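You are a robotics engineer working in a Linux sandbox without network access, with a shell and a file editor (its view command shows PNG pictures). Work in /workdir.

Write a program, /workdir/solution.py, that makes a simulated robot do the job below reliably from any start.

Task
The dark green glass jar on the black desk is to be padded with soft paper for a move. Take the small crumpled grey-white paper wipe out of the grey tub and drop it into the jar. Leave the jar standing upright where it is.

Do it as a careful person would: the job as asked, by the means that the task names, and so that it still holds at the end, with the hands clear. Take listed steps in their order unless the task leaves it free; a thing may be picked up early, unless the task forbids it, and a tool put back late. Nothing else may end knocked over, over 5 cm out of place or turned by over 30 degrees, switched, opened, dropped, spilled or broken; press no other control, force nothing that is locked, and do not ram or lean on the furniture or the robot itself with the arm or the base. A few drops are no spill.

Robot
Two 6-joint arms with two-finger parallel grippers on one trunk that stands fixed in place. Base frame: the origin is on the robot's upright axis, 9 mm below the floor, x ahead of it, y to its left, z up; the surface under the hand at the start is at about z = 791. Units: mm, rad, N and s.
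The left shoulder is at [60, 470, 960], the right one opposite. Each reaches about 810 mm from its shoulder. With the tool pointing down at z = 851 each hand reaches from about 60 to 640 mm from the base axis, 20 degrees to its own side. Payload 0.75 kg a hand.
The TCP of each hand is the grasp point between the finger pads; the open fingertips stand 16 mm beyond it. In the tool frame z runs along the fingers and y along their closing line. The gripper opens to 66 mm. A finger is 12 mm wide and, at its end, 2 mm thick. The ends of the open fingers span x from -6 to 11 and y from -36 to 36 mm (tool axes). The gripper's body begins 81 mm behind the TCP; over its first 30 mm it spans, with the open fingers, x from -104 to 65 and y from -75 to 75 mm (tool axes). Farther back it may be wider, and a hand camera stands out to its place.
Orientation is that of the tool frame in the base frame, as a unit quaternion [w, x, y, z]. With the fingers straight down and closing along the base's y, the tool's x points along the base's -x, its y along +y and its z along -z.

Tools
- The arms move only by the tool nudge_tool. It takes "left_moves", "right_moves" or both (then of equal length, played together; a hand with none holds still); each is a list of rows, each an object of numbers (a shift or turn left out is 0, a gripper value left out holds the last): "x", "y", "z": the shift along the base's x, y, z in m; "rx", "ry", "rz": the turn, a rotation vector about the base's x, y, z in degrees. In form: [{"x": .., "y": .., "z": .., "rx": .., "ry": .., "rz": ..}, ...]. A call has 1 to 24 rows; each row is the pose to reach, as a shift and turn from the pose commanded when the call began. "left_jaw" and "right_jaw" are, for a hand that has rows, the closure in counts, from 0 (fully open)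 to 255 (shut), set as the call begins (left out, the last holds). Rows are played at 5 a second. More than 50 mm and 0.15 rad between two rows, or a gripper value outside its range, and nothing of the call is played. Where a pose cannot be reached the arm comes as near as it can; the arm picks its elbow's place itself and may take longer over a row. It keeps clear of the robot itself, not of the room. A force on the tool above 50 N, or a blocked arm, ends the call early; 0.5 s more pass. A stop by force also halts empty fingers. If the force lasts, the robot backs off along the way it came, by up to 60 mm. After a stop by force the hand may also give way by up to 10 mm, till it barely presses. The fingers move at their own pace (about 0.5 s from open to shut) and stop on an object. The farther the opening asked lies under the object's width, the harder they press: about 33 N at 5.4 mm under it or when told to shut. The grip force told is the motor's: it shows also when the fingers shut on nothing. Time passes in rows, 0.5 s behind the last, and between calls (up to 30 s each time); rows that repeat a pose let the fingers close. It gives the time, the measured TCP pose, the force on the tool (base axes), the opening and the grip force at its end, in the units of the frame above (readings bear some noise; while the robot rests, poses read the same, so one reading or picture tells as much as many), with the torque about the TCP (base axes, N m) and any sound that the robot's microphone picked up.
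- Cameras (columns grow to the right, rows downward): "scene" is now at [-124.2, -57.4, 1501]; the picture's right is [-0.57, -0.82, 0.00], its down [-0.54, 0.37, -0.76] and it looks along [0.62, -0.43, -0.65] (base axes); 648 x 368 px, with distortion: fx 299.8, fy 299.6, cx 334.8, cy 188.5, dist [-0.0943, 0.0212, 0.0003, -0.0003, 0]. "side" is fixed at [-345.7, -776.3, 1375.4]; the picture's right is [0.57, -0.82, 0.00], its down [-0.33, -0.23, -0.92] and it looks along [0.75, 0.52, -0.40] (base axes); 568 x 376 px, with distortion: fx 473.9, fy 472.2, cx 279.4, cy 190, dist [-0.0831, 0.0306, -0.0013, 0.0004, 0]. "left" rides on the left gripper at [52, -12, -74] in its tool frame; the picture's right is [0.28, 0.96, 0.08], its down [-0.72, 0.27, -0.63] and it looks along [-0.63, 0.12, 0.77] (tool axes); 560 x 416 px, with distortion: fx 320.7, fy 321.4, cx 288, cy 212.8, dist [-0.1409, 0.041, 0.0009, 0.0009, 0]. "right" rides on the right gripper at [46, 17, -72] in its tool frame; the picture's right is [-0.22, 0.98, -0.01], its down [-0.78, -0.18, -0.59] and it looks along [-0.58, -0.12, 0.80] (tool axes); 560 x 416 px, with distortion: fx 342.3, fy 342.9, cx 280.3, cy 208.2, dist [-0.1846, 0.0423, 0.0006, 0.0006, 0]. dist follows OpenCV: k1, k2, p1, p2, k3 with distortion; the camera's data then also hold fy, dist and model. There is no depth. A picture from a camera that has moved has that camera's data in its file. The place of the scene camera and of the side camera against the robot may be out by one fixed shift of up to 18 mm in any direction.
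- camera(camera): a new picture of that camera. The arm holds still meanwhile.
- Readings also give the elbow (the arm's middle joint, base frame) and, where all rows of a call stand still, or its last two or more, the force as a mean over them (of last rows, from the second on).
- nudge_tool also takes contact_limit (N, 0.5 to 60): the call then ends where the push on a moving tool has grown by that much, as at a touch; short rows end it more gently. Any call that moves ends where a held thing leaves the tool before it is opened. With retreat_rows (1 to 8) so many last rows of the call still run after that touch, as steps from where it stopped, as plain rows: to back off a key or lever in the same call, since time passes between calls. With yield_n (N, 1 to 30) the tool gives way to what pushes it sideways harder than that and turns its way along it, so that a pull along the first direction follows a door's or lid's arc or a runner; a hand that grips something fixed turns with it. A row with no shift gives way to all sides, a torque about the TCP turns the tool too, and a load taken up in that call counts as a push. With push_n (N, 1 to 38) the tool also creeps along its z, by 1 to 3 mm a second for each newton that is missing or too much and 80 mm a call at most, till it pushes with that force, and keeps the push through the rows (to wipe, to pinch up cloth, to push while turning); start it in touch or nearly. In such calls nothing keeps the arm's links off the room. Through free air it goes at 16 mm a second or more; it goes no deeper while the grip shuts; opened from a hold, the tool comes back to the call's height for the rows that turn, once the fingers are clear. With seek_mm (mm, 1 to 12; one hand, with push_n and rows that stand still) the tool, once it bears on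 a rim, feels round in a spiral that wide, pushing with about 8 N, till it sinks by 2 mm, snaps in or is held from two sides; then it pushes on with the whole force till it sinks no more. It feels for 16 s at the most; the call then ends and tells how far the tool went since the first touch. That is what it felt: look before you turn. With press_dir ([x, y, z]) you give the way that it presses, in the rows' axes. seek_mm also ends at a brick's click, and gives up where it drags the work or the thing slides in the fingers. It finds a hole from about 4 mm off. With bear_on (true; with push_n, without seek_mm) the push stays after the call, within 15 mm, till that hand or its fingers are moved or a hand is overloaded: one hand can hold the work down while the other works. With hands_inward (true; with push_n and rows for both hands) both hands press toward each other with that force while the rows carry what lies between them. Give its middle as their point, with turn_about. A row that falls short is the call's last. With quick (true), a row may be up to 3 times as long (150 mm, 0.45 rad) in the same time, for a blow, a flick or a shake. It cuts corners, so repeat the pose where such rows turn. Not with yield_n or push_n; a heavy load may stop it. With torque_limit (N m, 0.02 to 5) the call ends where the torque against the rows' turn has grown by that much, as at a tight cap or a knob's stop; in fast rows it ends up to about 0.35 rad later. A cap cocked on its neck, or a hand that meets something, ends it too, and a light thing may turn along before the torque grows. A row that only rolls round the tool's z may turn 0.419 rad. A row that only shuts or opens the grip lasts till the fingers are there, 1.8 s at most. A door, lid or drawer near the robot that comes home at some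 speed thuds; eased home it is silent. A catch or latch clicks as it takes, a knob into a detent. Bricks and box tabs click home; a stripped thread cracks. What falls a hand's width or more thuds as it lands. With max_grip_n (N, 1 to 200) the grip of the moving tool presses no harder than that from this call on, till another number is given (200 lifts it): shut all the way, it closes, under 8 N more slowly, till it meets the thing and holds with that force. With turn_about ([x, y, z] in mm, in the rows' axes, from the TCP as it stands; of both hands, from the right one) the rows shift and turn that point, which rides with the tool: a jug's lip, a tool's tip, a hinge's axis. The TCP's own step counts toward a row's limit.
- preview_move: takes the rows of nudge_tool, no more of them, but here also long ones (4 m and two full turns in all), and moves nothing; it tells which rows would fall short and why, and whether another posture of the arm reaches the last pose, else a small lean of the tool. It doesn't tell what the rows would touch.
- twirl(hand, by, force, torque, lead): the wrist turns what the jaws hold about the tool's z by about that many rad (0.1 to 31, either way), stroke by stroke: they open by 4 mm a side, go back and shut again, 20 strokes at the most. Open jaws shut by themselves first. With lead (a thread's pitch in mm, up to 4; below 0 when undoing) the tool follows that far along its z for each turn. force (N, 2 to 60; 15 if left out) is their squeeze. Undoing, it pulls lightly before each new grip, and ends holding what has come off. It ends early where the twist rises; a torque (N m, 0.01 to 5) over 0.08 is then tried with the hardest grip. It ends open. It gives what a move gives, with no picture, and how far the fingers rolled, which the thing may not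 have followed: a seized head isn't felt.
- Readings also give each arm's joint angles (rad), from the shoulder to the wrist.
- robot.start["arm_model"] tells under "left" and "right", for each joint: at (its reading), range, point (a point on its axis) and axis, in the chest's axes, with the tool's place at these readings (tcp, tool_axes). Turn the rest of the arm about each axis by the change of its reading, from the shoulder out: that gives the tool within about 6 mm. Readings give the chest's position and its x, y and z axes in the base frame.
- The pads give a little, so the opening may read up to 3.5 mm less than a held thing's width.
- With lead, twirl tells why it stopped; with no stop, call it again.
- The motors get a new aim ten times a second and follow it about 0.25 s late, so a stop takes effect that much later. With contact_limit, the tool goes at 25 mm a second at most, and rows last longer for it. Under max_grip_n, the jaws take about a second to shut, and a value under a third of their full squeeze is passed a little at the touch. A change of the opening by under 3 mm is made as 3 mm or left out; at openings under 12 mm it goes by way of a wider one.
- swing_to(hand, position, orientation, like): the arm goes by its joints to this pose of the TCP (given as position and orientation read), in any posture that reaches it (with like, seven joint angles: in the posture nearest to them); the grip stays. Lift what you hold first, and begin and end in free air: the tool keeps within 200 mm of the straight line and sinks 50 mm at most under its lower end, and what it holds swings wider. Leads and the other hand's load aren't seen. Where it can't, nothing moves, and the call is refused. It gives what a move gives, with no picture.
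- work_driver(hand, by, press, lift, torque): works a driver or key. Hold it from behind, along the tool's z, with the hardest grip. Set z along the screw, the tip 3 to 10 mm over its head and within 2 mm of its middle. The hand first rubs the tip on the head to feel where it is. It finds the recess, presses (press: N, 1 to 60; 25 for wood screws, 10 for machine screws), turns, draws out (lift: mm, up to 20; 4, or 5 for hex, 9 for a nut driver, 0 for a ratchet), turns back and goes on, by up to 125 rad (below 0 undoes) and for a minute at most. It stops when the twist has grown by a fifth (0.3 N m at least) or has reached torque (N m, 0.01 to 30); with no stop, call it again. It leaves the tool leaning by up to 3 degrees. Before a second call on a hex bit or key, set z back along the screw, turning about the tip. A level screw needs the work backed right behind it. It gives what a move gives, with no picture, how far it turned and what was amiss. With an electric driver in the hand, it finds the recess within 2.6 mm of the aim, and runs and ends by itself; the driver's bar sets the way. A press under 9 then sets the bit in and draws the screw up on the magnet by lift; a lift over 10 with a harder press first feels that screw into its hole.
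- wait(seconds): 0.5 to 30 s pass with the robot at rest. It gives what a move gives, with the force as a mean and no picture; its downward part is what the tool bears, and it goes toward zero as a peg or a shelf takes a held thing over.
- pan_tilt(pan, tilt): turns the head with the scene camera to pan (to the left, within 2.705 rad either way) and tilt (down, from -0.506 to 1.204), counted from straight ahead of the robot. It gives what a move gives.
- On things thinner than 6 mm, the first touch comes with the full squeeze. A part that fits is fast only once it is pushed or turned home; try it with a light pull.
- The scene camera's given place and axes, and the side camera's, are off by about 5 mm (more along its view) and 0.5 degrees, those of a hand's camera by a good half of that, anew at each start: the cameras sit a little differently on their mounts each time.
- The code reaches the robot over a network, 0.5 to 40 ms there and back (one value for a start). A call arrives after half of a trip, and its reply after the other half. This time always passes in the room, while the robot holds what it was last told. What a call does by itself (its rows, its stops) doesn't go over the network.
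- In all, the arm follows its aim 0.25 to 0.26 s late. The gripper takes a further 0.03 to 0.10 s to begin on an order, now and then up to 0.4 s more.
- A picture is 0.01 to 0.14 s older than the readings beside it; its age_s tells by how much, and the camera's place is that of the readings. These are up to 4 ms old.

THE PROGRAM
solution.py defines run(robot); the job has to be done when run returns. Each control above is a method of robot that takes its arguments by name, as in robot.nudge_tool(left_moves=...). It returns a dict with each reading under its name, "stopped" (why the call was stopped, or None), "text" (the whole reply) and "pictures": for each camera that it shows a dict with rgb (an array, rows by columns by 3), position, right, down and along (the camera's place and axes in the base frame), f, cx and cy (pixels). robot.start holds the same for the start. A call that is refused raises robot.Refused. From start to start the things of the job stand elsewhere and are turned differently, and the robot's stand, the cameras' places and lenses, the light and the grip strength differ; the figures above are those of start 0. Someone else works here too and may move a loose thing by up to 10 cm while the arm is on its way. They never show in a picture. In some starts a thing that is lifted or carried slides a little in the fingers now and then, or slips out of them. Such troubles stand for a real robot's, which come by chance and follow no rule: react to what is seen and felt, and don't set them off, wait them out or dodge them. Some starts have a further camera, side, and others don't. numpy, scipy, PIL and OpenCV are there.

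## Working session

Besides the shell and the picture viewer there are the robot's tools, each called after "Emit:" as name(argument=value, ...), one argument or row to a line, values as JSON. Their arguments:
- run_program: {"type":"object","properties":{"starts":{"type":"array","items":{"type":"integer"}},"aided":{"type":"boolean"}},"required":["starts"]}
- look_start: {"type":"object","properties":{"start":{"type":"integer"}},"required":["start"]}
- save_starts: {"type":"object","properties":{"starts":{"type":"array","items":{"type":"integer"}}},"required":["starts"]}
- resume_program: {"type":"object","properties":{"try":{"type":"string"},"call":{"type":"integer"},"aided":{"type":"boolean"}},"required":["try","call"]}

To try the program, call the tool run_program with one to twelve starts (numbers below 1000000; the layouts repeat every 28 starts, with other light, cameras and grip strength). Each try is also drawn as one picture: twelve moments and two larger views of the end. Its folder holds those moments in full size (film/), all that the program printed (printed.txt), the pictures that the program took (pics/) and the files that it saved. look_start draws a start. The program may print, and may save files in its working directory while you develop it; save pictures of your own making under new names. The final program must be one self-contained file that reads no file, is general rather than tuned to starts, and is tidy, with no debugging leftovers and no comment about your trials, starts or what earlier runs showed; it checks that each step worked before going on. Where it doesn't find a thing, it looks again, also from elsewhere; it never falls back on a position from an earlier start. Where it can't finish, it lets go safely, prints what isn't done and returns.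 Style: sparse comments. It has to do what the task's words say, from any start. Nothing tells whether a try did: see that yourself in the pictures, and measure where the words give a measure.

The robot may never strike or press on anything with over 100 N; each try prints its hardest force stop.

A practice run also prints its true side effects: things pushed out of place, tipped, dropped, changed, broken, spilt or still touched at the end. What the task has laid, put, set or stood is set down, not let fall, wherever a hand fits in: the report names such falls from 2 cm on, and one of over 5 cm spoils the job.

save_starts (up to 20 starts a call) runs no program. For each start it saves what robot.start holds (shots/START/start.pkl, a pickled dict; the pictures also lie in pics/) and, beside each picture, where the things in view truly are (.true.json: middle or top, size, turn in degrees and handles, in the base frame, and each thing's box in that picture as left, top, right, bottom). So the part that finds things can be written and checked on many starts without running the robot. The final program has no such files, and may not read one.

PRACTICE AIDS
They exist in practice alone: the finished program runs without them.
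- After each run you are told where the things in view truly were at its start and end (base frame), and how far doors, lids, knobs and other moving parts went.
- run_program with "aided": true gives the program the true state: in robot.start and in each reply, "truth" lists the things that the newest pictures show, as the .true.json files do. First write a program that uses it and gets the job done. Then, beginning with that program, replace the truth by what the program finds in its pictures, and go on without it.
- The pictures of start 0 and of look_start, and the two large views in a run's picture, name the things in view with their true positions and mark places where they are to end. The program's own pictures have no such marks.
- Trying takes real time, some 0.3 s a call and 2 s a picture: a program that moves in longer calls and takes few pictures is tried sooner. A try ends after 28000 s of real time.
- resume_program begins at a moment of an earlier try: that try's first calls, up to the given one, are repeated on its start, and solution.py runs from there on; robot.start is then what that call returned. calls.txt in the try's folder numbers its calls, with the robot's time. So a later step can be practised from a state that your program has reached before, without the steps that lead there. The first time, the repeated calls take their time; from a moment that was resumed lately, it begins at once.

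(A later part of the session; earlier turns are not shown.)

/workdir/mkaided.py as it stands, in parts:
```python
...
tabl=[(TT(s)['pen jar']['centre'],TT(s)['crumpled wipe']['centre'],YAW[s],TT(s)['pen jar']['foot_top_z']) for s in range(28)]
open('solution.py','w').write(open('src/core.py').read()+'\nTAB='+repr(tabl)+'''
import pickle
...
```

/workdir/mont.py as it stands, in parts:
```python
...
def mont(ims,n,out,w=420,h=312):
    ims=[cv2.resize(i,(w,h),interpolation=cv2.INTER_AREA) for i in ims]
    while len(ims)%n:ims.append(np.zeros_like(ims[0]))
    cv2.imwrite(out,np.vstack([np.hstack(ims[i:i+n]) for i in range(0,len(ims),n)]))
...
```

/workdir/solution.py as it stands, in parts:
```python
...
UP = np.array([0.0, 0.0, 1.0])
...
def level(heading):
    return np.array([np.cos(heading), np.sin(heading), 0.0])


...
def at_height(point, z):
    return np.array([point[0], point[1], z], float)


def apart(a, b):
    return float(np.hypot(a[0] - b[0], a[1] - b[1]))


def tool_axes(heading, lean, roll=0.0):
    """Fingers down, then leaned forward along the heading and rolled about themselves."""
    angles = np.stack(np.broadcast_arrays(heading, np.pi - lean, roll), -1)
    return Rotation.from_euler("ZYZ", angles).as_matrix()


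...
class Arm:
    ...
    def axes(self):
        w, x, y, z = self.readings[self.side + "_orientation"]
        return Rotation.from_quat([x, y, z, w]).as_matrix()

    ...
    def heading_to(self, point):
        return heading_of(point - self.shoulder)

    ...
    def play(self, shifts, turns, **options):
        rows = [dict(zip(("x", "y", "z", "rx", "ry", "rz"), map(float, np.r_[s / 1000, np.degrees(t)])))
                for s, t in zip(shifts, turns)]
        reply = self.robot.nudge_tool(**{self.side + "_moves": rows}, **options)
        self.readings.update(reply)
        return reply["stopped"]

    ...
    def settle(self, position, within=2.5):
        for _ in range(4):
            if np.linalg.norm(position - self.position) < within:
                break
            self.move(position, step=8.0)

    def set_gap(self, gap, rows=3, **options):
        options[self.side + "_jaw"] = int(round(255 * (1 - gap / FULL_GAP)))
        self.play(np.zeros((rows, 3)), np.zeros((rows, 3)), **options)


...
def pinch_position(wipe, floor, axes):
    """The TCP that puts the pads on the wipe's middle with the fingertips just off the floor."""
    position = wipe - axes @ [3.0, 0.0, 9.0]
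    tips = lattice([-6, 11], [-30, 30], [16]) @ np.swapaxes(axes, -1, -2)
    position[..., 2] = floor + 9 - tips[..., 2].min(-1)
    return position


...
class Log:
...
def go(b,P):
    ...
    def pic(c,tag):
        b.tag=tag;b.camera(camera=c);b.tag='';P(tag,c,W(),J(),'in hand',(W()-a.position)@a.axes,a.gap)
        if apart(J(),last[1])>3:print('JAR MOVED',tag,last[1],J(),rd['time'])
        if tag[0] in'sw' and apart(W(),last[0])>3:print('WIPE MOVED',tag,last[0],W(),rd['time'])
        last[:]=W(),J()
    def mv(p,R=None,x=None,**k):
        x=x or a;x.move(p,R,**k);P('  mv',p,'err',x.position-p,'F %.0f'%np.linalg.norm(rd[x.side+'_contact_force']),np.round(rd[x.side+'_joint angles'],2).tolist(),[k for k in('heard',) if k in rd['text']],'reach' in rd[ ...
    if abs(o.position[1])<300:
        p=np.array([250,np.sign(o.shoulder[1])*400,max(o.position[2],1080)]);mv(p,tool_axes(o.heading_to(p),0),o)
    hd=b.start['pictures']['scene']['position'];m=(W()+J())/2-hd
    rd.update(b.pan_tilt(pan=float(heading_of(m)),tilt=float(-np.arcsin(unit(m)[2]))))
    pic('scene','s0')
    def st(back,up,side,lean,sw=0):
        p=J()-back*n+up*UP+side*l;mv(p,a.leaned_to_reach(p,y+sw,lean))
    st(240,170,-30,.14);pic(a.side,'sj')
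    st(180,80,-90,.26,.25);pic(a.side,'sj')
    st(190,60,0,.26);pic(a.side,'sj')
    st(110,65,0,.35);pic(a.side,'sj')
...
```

View /workdir/pics/m.png

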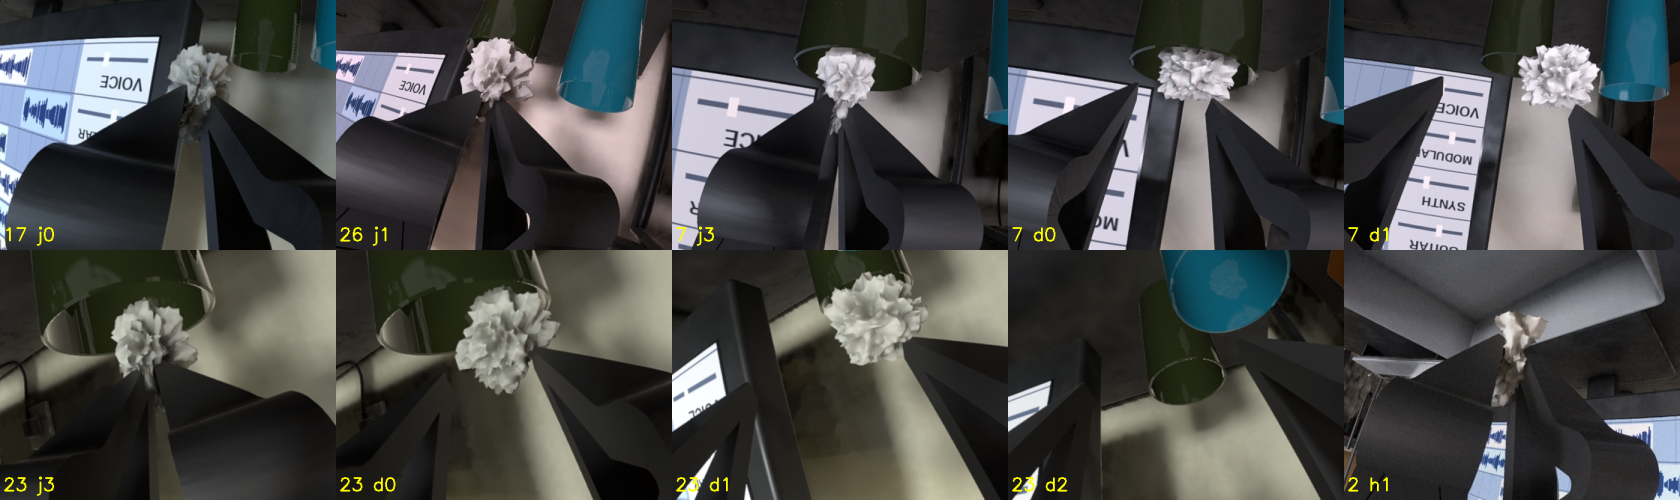

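```bash
cd /workdir; python3 - <<'E'
import pickle
for s in (2,25,10):
  L=pickle.load(open(f'runs/004_start{s}/log.pkl','rb'));last=None;tag=''
  for i,(n,k,o) in enumerate(L):
    t=o['truth'];t=t['things'] if isinstance(t,dict) else t
    if n.startswith('cam'):tag=n
    for x in t:
        if x['name']=='grey parts tub' and x['centre']!=last:last=x['centre'];print(s,i,n,'after',tag,last,o.get('left_position'))
E
cp solution.py aided1.py
python3 - <<'E'
s=open('aided1.py').read()
i=s.index("    hd=b.start");s=s[:i]+'''
    rng=np.random.default_rng(int(W()[0]));res={}
    h=a.heading_to(W());w0=W()
    mv(W()+150*UP-50*level(h),tool_axes(h,.2));pic('scene','x')
    for i in range(16):
        mode=['full','15N','g12','6N'][i%4]
        w=W()
        if apart(w,w0)>70 or w[2]>dz+30:print('lost',w);break
        R=tool_axes(h,.3);p=pinch_position(w,dz+2,R)+rng.normal(0,2,3)-3*UP
        mv(p+40*UP,R);mv(p,step=8);a.settle(p)
        if mode=='g12':a.set_gap(12,5,max_grip_n=200)
        else:a.set_gap(0,5,max_grip_n={'full':200,'15N':15,'6N':6}[mode])
        mv(at_height(w0,dz+75),tool_axes(h,.7),step=15);ih=(W()-a.position)@a.axes;g=a.gap;gf=rd[a.side+'_grip_force']
        if i<4:pic(a.side,'h'+mode);pic('scene','x')
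        a.set_gap(66,3);z=W()[2]-dz;k=0
        while W()[2]-dz>32 and k<4:
            k+=1;a.play(np.array([[0,0,12],[0,0,-6],[0,0,12],[0,0,-6],[0,0,0]]),np.outer([.06,-.06,.06,-.06,0],a.axes[:,2]))
        res.setdefault(mode,[]).append((ih.round().astype(int).tolist(),g,gf,z,k))
    for k,v in res.items():print(k,*v)
'''
open('solution.py','w').write(s)
E
```

```text
2 0 start after  [385.0, -149.0, 805.0] [271.5, 102.2, 1071.0]
2 28 nudge_tool: after camera:w2 [384.0, -147.0, 805.0] [398.6, -113.2, 784.4]
2 32 nudge_tool: after camera:w3 [362.0, -162.0, 805.0] [400.8, -114.0, 783.8]
2 34 nudge_tool: after camera:h0 [362.0, -161.0, 805.0] [390.5, -102.7, 845.8]
25 0 start after  [361.0, -166.0, 746.0] [337.4, 108.4, 1006.3]
25 27 nudge_tool: after camera:h0 [359.0, -162.0, 746.0] [366.5, -118.6, 793.8]
10 0 start after  [414.0, -147.0, 739.0] [340.4, 97.6, 1029.0]
10 27 nudge_tool: after camera:h0 [413.0, -147.0, 739.0] [416.4, -92.2, 772.4]
```

Emit:
run_program(
  starts=[0,23,28],
  aided=true,
)

```text
start 0: the program ran to its end; ended at 172 s after 99 calls; force stops 0; side effects: tote was pushed out of place; picture: runs/005_start0/film.png
truly, at the start (base frame, mm): crumpled wipe middle [377.0, -635.0, 806.0]; pen jar middle [700.0, -565.0, 854.0], turned 37.0 degrees; grey parts tub middle [343.0, -645.0, 837.0], turned -130.0 degrees; set list middle [603.0, -359.0, 791.0], its own corners [[548.0, -183.0, 791.0], [418.0, -362.0, 793.0], [658.0, -536.0, 791.0], [787.0, -356.0, 791.0]], 100% lying open; coiled data cable middle [558.0, -564.0, 793.0]
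truly, at the end (base frame, mm): crumpled wipe middle [401.0, -625.0, 806.0]; pen jar middle [700.0, -565.0, 854.0], turned 37.0 degrees; grey parts tub middle [305.0, -683.0, 837.0], turned -130.0 degrees; coiled data cable middle [558.0, -564.0, 793.0]; note block middle [328.0, -935.0, 832.0], turned -103.0 degrees; computer mouse middle [125.0, -833.0, 810.0], turned -94.0 degrees; set list middle [603.0, -359.0, 791.0], its own corners [[548.0, -183.0, 791.0], [418.0, -362.0, 793.0], [658.0, -536.0, 791.0], [787.0, -356.0, 791.0]], 100% lying open
full ([9, 6, 12], 4.9, 20.7, np.float64(20.0), 0) ([1, 5, 1], 4.1, 32.8, np.float64(20.0), 0) ([2, 4, 11], 4.6, 33.1, np.float64(15.0), 0) ([0, 4, 7], 7.5, 11.4, np.float64(15.0), 0)
15N ([8, 4, -1], 5.8, 17.2, np.float64(18.0), 0) ([2, 5, 2], 6.4, 17.4, np.float64(15.0), 0) ([6, 4, 6], 6.4, 16.9, np.float64(15.0), 0) ([7, 4, 5], 6.7, 16.7, np.float64(15.0), 0)
g12 ([3, 5, 12], 11.0, 6.1, np.float64(20.0), 0) ([7, 5, 14], 11.3, 3.6, np.float64(15.0), 0) ([5, 4, 11], 11.9, 4.5, np.float64(15.0), 0) ([-2, 5, 16], 12.5, 2.8, np.float64(15.0), 0)
6N ([9, 6, 6], 11.6, 3.8, np.float64(20.0), 0) ([2, 5, 11], 11.6, 4.7, np.float64(15.0), 0) ([3, 4, 13], 9.6, 6.4, np.float64(15.0), 0) ([-1, 5, 6], 11.3, 5.3, np.float64(15.0), 0)

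start 23: the program ran to its end; ended at 192 s after 102 calls; force stops 0; side effects: none; picture: runs/005_start23/film.png
truly, at the start (base frame, mm): crumpled wipe middle [108.0, -947.0, 791.0]; pen jar middle [580.0, -894.0, 840.0], turned -31.0 degrees; bedside lamp middle [522.0, 722.0, 954.0], turned -40.0 degrees; electric guitar low-e peg middle [753.0, 348.0, 1059.0], turned to 165.6 degrees (shut 0.0, open 360.0); set list middle [335.0, -669.0, 777.0], its own corners [[280.0, -492.0, 776.0], [149.0, -672.0, 779.0], [390.0, -846.0, 777.0], [520.0, -666.0, 777.0]], 100% lying open; grey parts tub middle [75.0, -956.0, 821.0], turned -130.0 degrees; coiled data cable middle [345.0, -901.0, 779.0]; bedside lamp light switch middle [501.0, 698.0, 763.0], turned to 50.0 degrees (shut 0.0, open 50.0); balled sock middle [376.0, 681.0, 728.0]; synthesizer high b key middle [465.0, -517.0, 886.0], turned to -0.0 degrees (shut 0.0, open 4.0)
truly, at the end (base frame, mm): crumpled wipe middle [103.0, -953.0, 795.0]; pen jar middle [580.0, -894.0, 840.0], turned -31.0 degrees; grey parts tub middle [74.0, -946.0, 821.0], turned -129.0 degrees; coiled data cable middle [345.0, -901.0, 779.0]; bedside lamp middle [522.0, 722.0, 954.0], turned -40.0 degrees; computer mouse middle [-106.0, -1134.0, 795.0], turned -143.0 degrees; note block middle [67.0, -1244.0, 814.0], turned -116.0 degrees; set list middle [335.0, -669.0, 777.0], its own corners [[280.0, -492.0, 776.0], [149.0, -672.0, 779.0], [390.0, -846.0, 777.0], [520.0, -666.0, 777.0]], 100% lying open; electric guitar low-e peg middle [753.0, 348.0, 1059.0], turned to 165.6 degrees (shut 0.0, open 360.0); monitor lead middle [125.0, -1351.0, 792.0]; bedside lamp light switch middle [501.0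, 698.0, 763.0], turned to 50.0 degrees (shut 0.0, open 50.0); balled sock middle [376.0, 681.0, 728.0]
truly, parts that move: electric guitar low-e peg turns from 0 (shut) to 360 (open) degrees: 165.6 at the start, 165.6 to 165.6 on the way, 165.6 at the end; bedside lamp light switch turns from 0 (shut) to 50 (open) degrees: 50 at the start, 50 to 50 on the way, 50 at the end; synthesizer high b key turns from 0 (shut) to 4 (open) degrees: -0 at the start, -0 to -0 on the way, -0 at the end; monitor power button slides from 0 (shut) to 3 (open) mm: -0 at the start, -0 to -0 on the way, -0 at the end
full ([6, 1, 14], 2.0, 32.7, np.float64(15.0), 0) ([4, 1, 18], 4.3, 7.6, np.float64(15.0), 0) ([4, 1, 10], 3.8, 32.5, np.float64(52.0), 1) ([5, 2, 6], 3.2, 33.4, np.float64(15.0), 0)
15N ([2, 2, 13], 5.2, 17.6, np.float64(52.0), 1) ([8, 1, 5], 4.9, 16.7, np.float64(15.0), 0) ([6, 1, 9], 4.6, 15.7, np.float64(15.0), 0) ([6, 0, 11], 4.6, 16.0, np.float64(21.0), 0)
g12 ([1, 3, 14], 12.2, 2.8, np.float64(15.0), 0) ([3, 1, 8], 11.9, 3.7, np.float64(15.0), 0) ([5, 1, 11], 12.8, 2.6, np.float64(15.0), 0) ([4, 1, 2], 12.5, 3.2, np.float64(19.0), 0)
6N ([4, 1, 11], 7.8, 7.1, np.float64(15.0), 0) ([3, 1, 15], 10.1, 3.7, np.float64(15.0), 0) ([-1, 1, 8], 11.6, 4.8, np.float64(15.0), 0) ([-1, 0, 2], 10.7, 5.7, np.float64(19.0), 0)

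start 28: the program ran to its end; ended at 172 s after 106 calls; force stops 0; side effects: tote was pushed out of place; the hand isn't clear of scrap; picture: runs/005_start28/film.png
truly, at the start (base frame, mm): crumpled wipe middle [377.0, -635.0, 806.0]; pen jar middle [700.0, -565.0, 854.0], turned 37.0 degrees; grey parts tub middle [344.0, -645.0, 837.0], turned -130.0 degrees; coiled data cable middle [558.0, -564.0, 793.0]; set list middle [603.0, -359.0, 791.0], its own corners [[548.0, -183.0, 791.0], [418.0, -362.0, 793.0], [658.0, -535.0, 791.0], [787.0, -356.0, 791.0]], 100% lying open
truly, at the end (base frame, mm): crumpled wipe middle [366.0, -655.0, 810.0]; pen jar middle [700.0, -565.0, 854.0], turned 37.0 degrees; grey parts tub middle [285.0, -672.0, 837.0], turned -117.0 degrees; coiled data cable middle [559.0, -563.0, 793.0]; note block middle [328.0, -935.0, 832.0], turned -103.0 degrees; computer mouse middle [125.0, -833.0, 810.0], turned -94.0 degrees; set list middle [603.0, -359.0, 791.0], its own corners [[548.0, -183.0, 791.0], [418.0, -362.0, 793.0], [658.0, -535.0, 791.0], [787.0, -356.0, 791.0]], 100% lying open; monitor lead middle [393.0, -1038.0, 806.0]
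full ([7, 5, 14], 5.5, 17.0, np.float64(15.0), 0) ([2, 5, 2], 5.9, 19.8, np.float64(22.0), 0) ([2, 4, 2], 5.7, 19.5, np.float64(20.0), 0) ([3, 4, 6], 5.0, 26.0, np.float64(18.0), 0)
15N ([10, 5, 6], 6.1, 16.2, np.float64(15.0), 0) ([-5, 6, 5], 5.2, 15.2, np.float64(20.0), 0) ([7, 4, 2], 5.9, 16.5, np.float64(20.0), 0) ([25, -23, 40], 0.0, 1.5, np.float64(18.0), 0)
g12 ([4, 5, 15], 12.6, 3.7, np.float64(20.0), 0) ([0, 4, 5], 11.5, 3.7, np.float64(18.0), 0) ([6, 4, 5], 12.8, 4.5, np.float64(21.0), 0) ([-4, 5, 14], 10.5, 4.0, np.float64(20.0), 0)
6N ([6, 4, 7], 9.9, 5.7, np.float64(20.0), 0) ([4, 5, 10], 11.8, 4.2, np.float64(18.0), 0) ([5, 4, 2], 11.1, 4.1, np.float64(20.0), 0) ([2, 3, 8], 13.4, 3.9, np.float64(19.0), 0)
```

```bash
cd /workdir && ls && cat src/core.py
```

```text
a1.py
a2.py
aided1.py
fr.py
mkaided.py
mont.py
pc2.py
pics
plancheck.py
room.py
room2.py
runs
shots
solution.py
src
start0
tab.py
"""Take the crumpled wipe out of the tub and drop it into the green jar."""
from dataclasses import dataclass

import cv2
import numpy as np
from scipy import ndimage
from scipy.optimize import least_squares
from scipy.spatial.transform import Rotation

UP = np.array([0.0, 0.0, 1.0])
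SIDES = ("left", "right")
FULL_GAP = 66.0
JOINT_SLACK = np.array([0.004, 0.019, 0.011])  # friction play of waist, shoulder and elbow


class Trouble(Exception):
    """A step did not work."""


# ---------------------------------------------------------------- geometry

def unit(v):
    return v / np.linalg.norm(v, axis=-1, keepdims=True)


def level(heading):
    return np.array([np.cos(heading), np.sin(heading), 0.0])


def heading_of(v):
    return np.arctan2(v[1], v[0])


def at_height(point, z):
    return np.array([point[0], point[1], z], float)


def apart(a, b):
    return float(np.hypot(a[0] - b[0], a[1] - b[1]))


def tool_axes(heading, lean, roll=0.0):
    """Fingers down, then leaned forward along the heading and rolled about themselves."""
    angles = np.stack(np.broadcast_arrays(heading, np.pi - lean, roll), -1)
    return Rotation.from_euler("ZYZ", angles).as_matrix()


@dataclass
class Block:
    """An upright obstacle: all within `radius` of the stretch a-b, from `bottom` to `top`."""
    a: np.ndarray
    b: np.ndarray
    radius: float
    top: float
    bottom: float = 0.0

    def distance(self, points):
        run = (self.b - self.a)[:2]
        offset = points[..., :2] - self.a[:2]
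        share = np.clip(offset @ run / max(run @ run, 1e-6), 0, 1)
        aside = np.linalg.norm(offset - share[..., None] * run, axis=-1) - self.radius
        above = np.maximum(points[..., 2] - self.top, self.bottom - points[..., 2])
        outside = np.hypot(np.maximum(aside, 0), np.maximum(above, 0))
        return outside + np.minimum(np.maximum(aside, above), 0)


def lattice(xs, ys, zs):
    return np.stack(np.meshgrid(xs, ys, zs), -1).reshape(-1, 3).astype(float)


def finger_points(gap, side, depths):
    slices = []
    for z in depths:
        back = (16 - z) / 76
        xs = np.linspace(-6 - 34 * back, 11 + 5 * back, 3)
        slices.append(lattice(xs, side * (gap / 2 + np.array([0, 3 + 35 * back])), [z]))
    return np.vstack(slices)


# ---------------------------------------------------------------- arms

class Arm:
    def __init__(self, robot, side, readings):
        self.robot, self.side, self.readings = robot, side, readings
        model = robot.start["arm_model"][side]
        joints = np.array(model["point"])
        self.shoulder = joints[1] + robot.start["chest position"]
        upper = joints[3] - joints[1]
        self.upper = np.linalg.norm(upper)
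        self.fore = np.linalg.norm(joints[5] - joints[3])
        self.hand = np.linalg.norm(model["tcp"] - joints[5])
        outward = level(heading_of(joints[5] - joints[1]))
        self.lowest = np.arctan2(upper[2], upper @ outward) + model["at"][1] - model["range"][1][1]
        lens = robot.start["pictures"][side]
        self.camera = (lens["position"] - self.position) @ self.axes
        self.camera_axes = np.array([lens["right"], lens["down"], lens["along"]]) @ self.axes
        self.slack = np.zeros(3)

    @property
    def position(self):
        return np.array(self.readings[self.side + "_position"], float)

    @property
    def axes(self):
        w, x, y, z = self.readings[self.side + "_orientation"]
        return Rotation.from_quat([x, y, z, w]).as_matrix()

    @property
    def gap(self):
        return self.readings[self.side + "_opening"]

    def heading_to(self, point):
        return heading_of(point - self.shoulder)

    def posture(self, position, axes):
        """Waist turn, upper arm elevation and elbow bend for tool poses."""
        wrist = position - self.hand * axes[..., 2] - self.shoulder
        span = np.linalg.norm(wrist, axis=-1)
        cosine = (span ** 2 - self.upper ** 2 - self.fore ** 2) / (2 * self.upper * self.fore)
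        bend = np.arccos(np.clip(cosine, -1, 1))
        rise = np.arctan2(self.fore * np.sin(bend), self.upper + self.fore * np.cos(bend))
        turn = np.arctan2(wrist[..., 1], wrist[..., 0])
        return np.stack([turn, np.arcsin(wrist[..., 2] / span) + rise, bend], -1)

    def wrist(self, posture):
        turn, rise, bend = posture
        out = self.upper * np.cos(rise) + self.fore * np.cos(rise - bend)
        up = self.upper * np.sin(rise) + self.fore * np.sin(rise - bend)
        return self.shoulder + out * level(turn) + up * UP

    def reserve(self, position, axes):
        """Joint travel left at tool poses, in rad; below zero they are out of reach."""
        _, rise, bend = np.moveaxis(self.posture(position, axes), -1, 0)
        return np.minimum.reduce([rise - self.lowest - 0.03, (bend - 0.46) / 2, 2.75 - bend])

    def outline(self, gap):
        """Points on the gripper, in its own frame."""
        depths = np.linspace(16, -60, 6)
        return np.vstack([
            finger_points(gap, -1, depths), finger_points(gap, 1, depths),
            lattice([-38, -18, 2, 22], np.linspace(-75, 75, 9), [-76, -96]),
            lattice([-104, -80, -56], [-24, 0, 24], [-85, -125]),
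            lattice([-28, 28], [-26, 26], np.linspace(-115, -215, 6)),
            self.camera + lattice([-9, 9], [-9, 9], [-18, 0]) @ self.camera_axes,
            np.linspace(self.camera, [25, self.camera[1], -105], 4)])

    def clearance(self, position, axes, gap, blocks):
        points = position[..., None, :] + self.outline(gap) @ np.swapaxes(axes, -1, -2)
        return np.min([block.distance(points).min(-1) for block in blocks], axis=0)

    def leaned_to_reach(self, position, heading, lean):
        """Tool axes with the least lean, from the given one on, that reach the position."""
        options = tool_axes(heading, np.arange(lean, max(lean + 0.01, 1.2), 0.02))
        reserve = np.minimum(self.reserve(position, options), 0.05)
        return options[np.argmax(reserve)]

    def play(self, shifts, turns, **options):
        rows = [dict(zip(("x", "y", "z", "rx", "ry", "rz"), map(float, np.r_[s / 1000, np.degrees(t)])))
                for s, t in zip(shifts, turns)]
        reply = self.robot.nudge_tool(**{self.side + "_moves": rows}, **options)
        self.readings.update(reply)
        return reply["stopped"]

    def move(self, position, axes=None, step=30.0, **options):
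        """Go along a straight line, taking up the play of joints that reverse."""
        start, start_axes = self.position, self.axes
        turn = np.zeros(3) if axes is None else Rotation.from_matrix(axes @ start_axes.T).as_rotvec()
        count = max(np.linalg.norm(position - start) / step, np.linalg.norm(turn) / 0.09, 1)
        count = min(int(np.ceil(count)), 24)
        first = last = self.posture(start, start_axes)
        lag = self.wrist(first + self.slack) - self.wrist(first)
        slack, shifts, turns = self.slack, [], []
        for share in np.arange(1, count + 1) / count:
            shift = share * (position - start)
            now = self.posture(start + shift, Rotation.from_rotvec(share * turn).as_matrix() @ start_axes)
            slack = np.clip(slack + 3 * (now - last), -JOINT_SLACK, JOINT_SLACK)
            shift = shift + self.wrist(now + slack) - self.wrist(now) - lag
            stride = shift - (shifts[-1] if shifts else 0)
            shifts.append(shift - stride * max(0, 1 - 49 / max(np.linalg.norm(stride), 1)))
            turns.append(share * turn)
            last = now
        stopped = self.play(shifts, turns, **options)
        behind = last - self.posture(self.position, self.axes)
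        self.slack = np.zeros(3) if stopped else np.clip(slack + behind, -JOINT_SLACK, JOINT_SLACK)
        if stopped:
            raise Trouble(f"the {self.side} arm was {stopped}")

    def settle(self, position, within=2.5):
        for _ in range(4):
            if np.linalg.norm(position - self.position) < within:
                break
            self.move(position, step=8.0)

    def set_gap(self, gap, rows=3, **options):
        options[self.side + "_jaw"] = int(round(255 * (1 - gap / FULL_GAP)))
        self.play(np.zeros((rows, 3)), np.zeros((rows, 3)), **options)


@dataclass
class Plan:
    position: np.ndarray
    axes: np.ndarray
    gap: float
    clearance: float
    cost: float

    @property
    def works(self):
        return self.clearance > 4 and np.isfinite(self.cost)


def cheapest(arm, positions, axes, gap, blocks, cost, wanted):
    reserve = arm.reserve(positions, axes)
    clearance = np.full(len(axes), -100.0)
    usable = reserve > 0
    if usable.any():
        clearance[usable] = arm.clearance(positions[usable], axes[usable], gap, blocks)
    cost = cost + 3 * np.maximum(1 - clearance / wanted, 0) ** 2 + 5 * np.maximum(0.07 - reserve, 0)
    cost = np.where(usable, cost + 10 * (clearance <= 4), np.inf)
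    best = np.argmin(cost)
    return Plan(positions[best], axes[best], gap, clearance[best], cost[best])


def pinch_position(wipe, floor, axes):
    """The TCP that puts the pads on the wipe's middle with the fingertips just off the floor."""
    position = wipe - axes @ [3.0, 0.0, 9.0]
    tips = lattice([-6, 11], [-30, 30], [16]) @ np.swapaxes(axes, -1, -2)
    position[..., 2] = floor + 9 - tips[..., 2].min(-1)
    return position


def plan_pinch(arm, wipe, floor, blocks):
    swing, lean, roll = np.radians(np.vstack([
        lattice(np.arange(-60, 61, 10), np.arange(5, 56, 2.5), [0]),
        lattice(np.arange(-150, 181, 30), [0, 8, 16], np.arange(-165, 181, 15))])).T
    twist = np.abs((swing - roll + np.pi) % (2 * np.pi) - np.pi)
    axes = tool_axes(arm.heading_to(wipe) + swing, lean, roll)
    cost = 0.8 * np.abs(lean - 0.17) + 0.4 * twist + 3 * np.abs(axes[:, 2, 1]) + 20 * (twist > 2.0)
    positions = pinch_position(wipe, floor, axes)
    plans = [cheapest(arm, positions, axes, gap, blocks, cost + extra, 22)
             for gap, extra in ((FULL_GAP, 0.0), (50.0, 0.3))]
    return min(plans, key=lambda plan: plan.cost)


def plan_release(arm, target, held, inward, blocks):
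    """A pose that brings the held wipe to the target, coming from the desk's open front."""
    swing, lean, _ = np.radians(lattice(np.arange(-45, 46, 3), np.arange(30, 63, 2), [0])).T
    axes = tool_axes(inward + swing, lean)
    cost = 0.8 * np.abs(swing) + 1.5 * np.abs(lean - 0.72)
    return cheapest(arm, target - axes @ held, axes, 36.0, blocks, cost, 40)
```

```bash
cd /workdir && cat mkaided.py && cat plancheck.py && cat tab.py room.py room2.py mont.py
```

```text
exec(open('plancheck.py').read().split("if __name__")[0])
tabl=[(TT(s)['pen jar']['centre'],TT(s)['crumpled wipe']['centre'],YAW[s],TT(s)['pen jar']['foot_top_z']) for s in range(28)]
open('solution.py','w').write(open('src/core.py').read()+'\nTAB='+repr(tabl)+'''
import pickle
class Log:
    def __init__(s,r):
        s.r=r;s.start=r.start;s.Refused=r.Refused;s.log=[('start',{},r.start)];s.T={};s.note(r.start);s.tag=''
    def note(s,o):
        t=o.get('truth') or []
        if isinstance(t,dict):t=t.get('things',[])
        for x in t:s.T[x['name']]=x
    def __getattr__(s,n):
        def f(**k):
            o=getattr(s.r,n)(**k);s.note(o);s.log.append((n+':'+s.tag,k,o));return o
        return f
def run(robot):
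    b=Log(robot);F=open('out.txt','w')
    try: go(b,lambda *a:print(*a,file=F))
    except Trouble as e: print(e)
    finally: pickle.dump(b.log,open('log.pkl','wb'));F.close()
def go(b,P):
    np.set_printoptions(suppress=True,precision=1)
    W=lambda:np.array(b.T['crumpled wipe']['centre'])
    J=lambda:np.array(b.T['pen jar']['centre'][:2]+[b.T['pen jar']['foot_top_z'][1]])
    _,W0,y,(dz,_)=min(TAB,key=lambda t:apart(t[0],J())+apart(t[1],W()));y=np.radians(y);n=level(y);l=level(y+np.pi/2);sc=(dz-9)/750
    f=lambda a,c:at_height(W0,dz)+sc*(a*n+c*l)
    def tub():
        t=b.T.get('grey parts tub',dict(centre=f(-19,-28),size=np.array([300,260,90])*sc))
        L,D,H=t['size'];C=[t['centre']+a*D/2*n+c*L/2*l for a,c in[(-1,-1),(-1,1),(1,1),(1,-1)]]
        return [Block(C[i],C[i-1],2,dz+H) for i in range(4)]
    room=[Block(f(286,252),f(292,-400),15,dz+540*sc),Block(f(150,555),f(500,555),50*sc,2000),Block(f(185,505),f(500,505),50*sc,2000,dz+290*sc)]
    rd=dict(b.start);A={s:Arm(b,s,rd) for s in SIDES};a=min(A.values(),key=lambda a:apart(a.shoulder,J()));o=[x for x in A.values() if x is not a][0]
    last=[W(),J()]
    def pic(c,tag):
        b.tag=tag;b.camera(camera=c);b.tag='';P(tag,c,W(),J(),'in hand',(W()-a.position)@a.axes,a.gap)
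        if apart(J(),last[1])>3:print('JAR MOVED',tag,last[1],J(),rd['time'])
        if tag[0] in'sw' and apart(W(),last[0])>3:print('WIPE MOVED',tag,last[0],W(),rd['time'])
        last[:]=W(),J()
    def mv(p,R=None,x=None,**k):
        x=x or a;x.move(p,R,**k);P('  mv',p,'err',x.position-p,'F %.0f'%np.linalg.norm(rd[x.side+'_contact_force']),np.round(rd[x.side+'_joint angles'],2).tolist(),[k for k in('heard',) if k in rd['text']],'reach' in rd['text'],rd['time'])
    if abs(o.position[1])<300:
        p=np.array([250,np.sign(o.shoulder[1])*400,max(o.position[2],1080)]);mv(p,tool_axes(o.heading_to(p),0),o)
    hd=b.start['pictures']['scene']['position'];m=(W()+J())/2-hd
    rd.update(b.pan_tilt(pan=float(heading_of(m)),tilt=float(-np.arcsin(unit(m)[2]))))
    pic('scene','s0')
    def st(back,up,side,lean,sw=0):
        p=J()-back*n+up*UP+side*l;mv(p,a.leaned_to_reach(p,y+sw,lean))
    st(240,170,-30,.14);pic(a.side,'sj')
    st(180,80,-90,.26,.25);pic(a.side,'sj')
    st(190,60,0,.26);pic(a.side,'sj')
    st(110,65,0,.35);pic(a.side,'sj')
    st(190,100,0,.35)
    pic('scene','s1')
    for i in range(2):
        w=W();h=a.heading_to(w);p=w+200*UP-150*level(h);mv(p,a.leaned_to_reach(p,h,0));pic(a.side,'w0')
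        if apart(w,W())<5:break
    pic('scene','s2')
    for i in range(2):
        w=W();q=plan_pinch(a,w,dz+2,tub()+room);P('plan',q.clearance,q.cost)
        if not q.works:print('no pinch');return
        h=a.heading_to(w);p=w+105*UP-75*level(h);mv(p,a.leaned_to_reach(p,h,0.1));pic(a.side,'w1')
        if apart(w,W())>5:continue
        d=unit(UP-q.axes[:,2]);mv(q.position+70*d,q.axes);mv(q.position+30*d,step=10);a.settle(q.position+30*d);pic(a.side,'w2')
        if apart(w,W())<5:break
        mv(q.position+110*d)
    mv(q.position,step=8);a.settle(q.position);pic(a.side,'w3')
    a.set_gap(0,5);pic(a.side,'h0')
    mv(q.position+70*d,step=15);p=at_height(q.position-70*level(h),J()[2]+60);mv(p);pic(a.side,'h1');pic('scene','h1')
    r=plan_release(a,J()+18*UP,np.array([5,0,11.]),y,room);P('rel',r.clearance)
    p=J()-150*n+65*UP;mv(p,r.axes);pic(a.side,'j0')
    g=unit(at_height(r.axes[:,2],0))
    mv(r.position-90*g+25*UP,step=20);pic(a.side,'j1')
    mv(r.position-15*g+20*UP,step=15);a.settle(r.position-15*g+20*UP);pic(a.side,'j2')
    mv(r.position,step=6);a.settle(r.position);pic(a.side,'j3');pic('scene','j3');print('at release',W()-J(),a.gap)
    a.set_gap(36);pic(a.side,'d0')
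    mv(r.position-25*g+30*UP,step=10);mv(J()-90*n+60*UP,step=15);a.set_gap(66,1);pic(a.side,'d1')
    st(110,65,0,.35);pic(a.side,'d2');st(190,100,0,.35);pic('scene','d3');print('end',W()-J())
''')
exec(open('src/core.py').read())
from room2 import desk,TT,YAW
import pickle,time
class Rb: pass
def world(s):
    M,W,sc=desk(s);T=TT(s);f=lambda *p:W+sc*M.T@np.array(p,float)
    t=T.get('grey parts tub',dict(centre=f(-19,-28,45),size=np.array([300,260,90])*sc))
    c=np.array(t['centre']);L,D,H=t['size'];C=[c+M.T@[a*D/2,b*L/2,0] for a,b in[(-1,-1),(-1,1),(1,1),(1,-1)]]
    tub=[Block(C[i],C[i-1],2,W[2]+H) for i in range(4)]
    mon=Block(f(286,252,0),f(292,-400,0),15,W[2]+540*sc)
    return f,tub,mon
def synth(s,P):
    M,W,sc=desk(s);p=(P-W)@M.T/sc
    top=np.interp(p[...,0],[-71,60,197],[118,135,251])
    d1=np.linalg.norm(np.maximum(np.stack([-75-p[...,0],505-p[...,1],(p[...,2]-top)*.8],-1),0),axis=-1)
    d2=np.linalg.norm(np.maximum(np.stack([135-p[...,0],455-p[...,1],abs(p[...,2]-335)-45],-1),0),axis=-1)
    return np.minimum(d1,d2).min()*sc
if __name__=='__main__':
  for s in range(28):
    r=Rb();r.start=pickle.load(open(f'shots/{s}/start.pkl','rb'));T=TT(s);f,tub,mon=world(s)
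    j=T['pen jar'];J=at_height(j['centre'],j['foot_top_z'][1]+18);W=np.array(T['crumpled wipe']['centre']);y=np.radians(YAW[s])
    a=Arm(r,'right' if s in(0,20,23) else 'left',dict(r.start));t=time.time()
    p=plan_release(a,J,np.array([3,0,9.]),y,[mon]);q=plan_pinch(a,W,j['foot_top_z'][0]+2,tub+[mon])
    e=lambda p:(Rotation.from_matrix(p.axes).as_euler('ZYZ',degrees=True)*[1,-1,1]+[-YAW[s],180,0]).round()
    print(s,'drop',e(p),'mon %.0f syn %.0f res %.2f'%(p.clearance,synth(s,p.position+a.outline(66)@p.axes.T),a.reserve(p.position,p.axes)),'| pick',e(q),q.gap,'clr %.0f res %.2f cost %.2f'%(q.clearance,a.reserve(q.position,q.axes),q.cost),q.works,'%.2f'%(time.time()-t))
import pickle,json,glob,numpy as np,os
def truth(s):
    T={}
    for f in glob.glob(f'shots/{s}/pics/*.true.json'):
        for t in json.load(open(f))['things']:
            T.setdefault(t['name'],dict(t,boxes={}))
            if 'box' in t: T[t['name']]['boxes'][f.split('_')[-1].split('.')[0]]=t['box']
    return T
if __name__=='__main__':
  I=lambda v:[int(x) for x in v] if v is not None else None
  names=set()
  for s in sorted(map(int,os.listdir('shots'))):
    d=pickle.load(open(f'shots/{s}/start.pkl','rb'));T=truth(s);names|=set(T)
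    w,j,t=T.get('crumpled wipe',{}),T.get('pen jar',{}),T.get('grey parts tub',{})
    print(s,I(w.get('centre')),w.get('top_z'),'J',I(j.get('centre')),I(j.get('size')),I(j.get('foot_top_z')),'T',I(t.get('centre')),I(t.get('size')),t.get('yaw'),I(d['right_position']),I(d['left_position']),len(d['pictures']),d.get('head pan, tilt'),len(T),[k[:2] for k in w.get('boxes',[])],[k[:2] for k in j.get('boxes',[])])
  print(names)
from tab import *
import cv2
from scipy.optimize import least_squares
np.set_printoptions(suppress=True,precision=1,linewidth=200)
def proj(p,X):
    R=np.array([p['right'],p['down'],p['along']]);v=R@(np.array(X)-p['position']);x,y=v[:2]/v[2];k=p['dist'];r=x*x+y*y;g=1+k[0]*r+k[1]*r*r
    return np.array([p['f']*(x*g+2*k[2]*x*y+k[3]*(r+2*x*x))+p['cx'],p['fy']*(y*g+k[2]*(r+2*y*y)+2*k[3]*x*y)+p['cy']])
def TT(s):
    T=truth(s)
    if s+28<40: T={**truth(s+28),**T}
    return T
def ray(p,uv):
    K=np.array([[p['f'],0,p['cx']],[0,p['fy'],p['cy']],[0,0,1]]);n=cv2.undistortPoints(np.array(uv,float).reshape(-1,1,2),K,p['dist']).reshape(-1,2)
    return np.c_[n,np.ones(len(n))]@np.array([p['right'],p['down'],p['along']])
if __name__=='__main__':
  for s in range(28):
    T=TT(s);j=T['pen jar'];sc=(j['foot_top_z'][0]-9)/750;W=np.array(T['crumpled wipe']['centre'])
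    y=None
    for n in ['grey parts tub','orange patch cable source plug']:
        if n in T:y=T[n]['yaw']+90
    ks=[np.array(t['centre']) for n,t in T.items() if n.endswith('key') and 'sharp' not in n]
    if y is None and len(ks)>1:
        ks.sort(key=lambda k:k[1]);d=ks[-1]-ks[0];y=np.degrees(np.arctan2(d[1],d[0]))-90
    if y is None: print(s,'?',list(T));continue
    a=np.radians(y);M=np.array([[np.cos(a),np.sin(a),0],[-np.sin(a),np.cos(a),0],[0,0,1]])
    f=lambda n:(M@(np.array(T[n]['centre'])-W)/sc).round() if n in T else None
    J=np.array(j['centre']);sy=470 if s not in(0,20,23) else -470
    print(s,'yaw %.0f sc %.2f head %.0f radial %.0f'%(y,sc,np.degrees(np.arctan2(J[1],J[0]+130)),np.degrees(np.arctan2(J[1]-sy,J[0]-60))),'jar',f('pen jar'),'key',f('synthesizer high b key'),'tub',f('grey parts tub'),f('drinking glass'))
from room import *
YAW={0:-40,1:6,2:5,3:49,4:42,5:3,6:4,7:2,8:50,9:7,10:-1,11:-2,12:-1,13:39,14:7,15:5,16:5,17:44,18:-7,19:-4,20:-5,21:45,22:2,23:-40,24:-7,25:-7,26:0,27:3}
def desk(s):
    T=TT(s%28);sc=(T['pen jar']['foot_top_z'][0]-9)/750;W=np.array(T['crumpled wipe']['centre']);W[2]=T['pen jar']['foot_top_z'][0]
    a=np.radians(YAW[s%28]);M=np.array([[np.cos(a),np.sin(a),0],[-np.sin(a),np.cos(a),0],[0,0,1]])
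    return M,W,sc
def tri(obs):
    A=np.zeros((3,3));b=np.zeros(3)
    for s,c,uv in obs:
        p=pickle.load(open(f'shots/{s}/start.pkl','rb'))['pictures'][c];M,W,sc=desk(s)
        d=M@ray(p,np.array(uv)/1.5)[0];d/=np.linalg.norm(d);o=M@(p['position']-W)/sc;Q=np.eye(3)-np.outer(d,d);A+=Q;b+=Q@o
    return np.linalg.solve(A,b)
if __name__=='__main__':
    print('mon bl',tri([(16,'scene',(444,277)),(20,'scene',(367,850-564)),(16,'side',(1140-972,346))]))
    print('mon tl',tri([(16,'scene',(433,90)),(20,'scene',(320,666-564)),(16,'side',(1122-972,96))]))
    print('mon tr',tri([(16,'scene',(776,100)),(20,'scene',(590,640-564)),(16,'side',(1405-972,94))]))
    print('syn ft',tri([(16,'scene',(296,363)),(20,'scene',(279,995-564)),(16,'side',(1097-972,465)),(4,'side',(1503-972,866-564))]))
    print('syn top',tri([(20,'scene',(245,858-564)),(4,'side',(1628-972,794-564)),(16,'side',(992-972,312))]))
    print('mod',tri([(16,'scene',(350,178)),(20,'scene',(243,810-564)),(16,'side',(1040-972,230)),(4,'side',(1608-972,741-564))]))
    print('tub',tri([(16,'scene',(487,416)),(20,'scene',(502,936-564)),(16,'side',(1372-972,398))]))
import sys,pickle,cv2,numpy as np,glob
def mont(ims,n,out,w=420,h=312):
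    ims=[cv2.resize(i,(w,h),interpolation=cv2.INTER_AREA) for i in ims]
    while len(ims)%n:ims.append(np.zeros_like(ims[0]))
    cv2.imwrite(out,np.vstack([np.hstack(ims[i:i+n]) for i in range(0,len(ims),n)]))
if __name__=='__main__':
    ims=[]
    for f in sorted(glob.glob(sys.argv[1]+'/pics/*.png')):
        if '000_' in f and len(sys.argv)<3:continue
        a=cv2.imread(f);cv2.putText(a,f.split('/')[-1][:-4],(5,20),0,.7,(0,255,255),2);ims.append(a)
    mont(ims,5,'pics/m.png',392,291)
```

```bash
cd /workdir && cat > lm.py <<'E'
import sys,pickle,cv2,numpy as np
from mont import mont
def pics(d,tags=None):
    L=pickle.load(open(d+'/log.pkl','rb'));out=[]
    for n,k,o in L:
        if n.startswith('camera') and (tags is None or n.split(':')[1] in tags):
            for c,p in o['pictures'].items(): out.append((n.split(':')[1],c,p,o))
    return out
if __name__=='__main__':
    ims=[]
    for t,c,p,o in pics(sys.argv[1],sys.argv[2].split(',') if len(sys.argv)>2 else None):
        a=np.ascontiguousarray(p['rgb'][...,::-1]);cv2.putText(a,t,(5,25),0,.9,(0,255,255),2);ims.append(a)
    mont(ims,5,'pics/m.png',392,291)
E
python3 lm.py runs/004_start5; ls runs
```

```text
003_start0
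003_start1
003_start16
003_start19
004_start10
004_start15
004_start17
004_start18
004_start2
004_start20
004_start23
004_start25
004_start26
004_start4
004_start5
004_start7
005_start0
005_start23
005_start28
```

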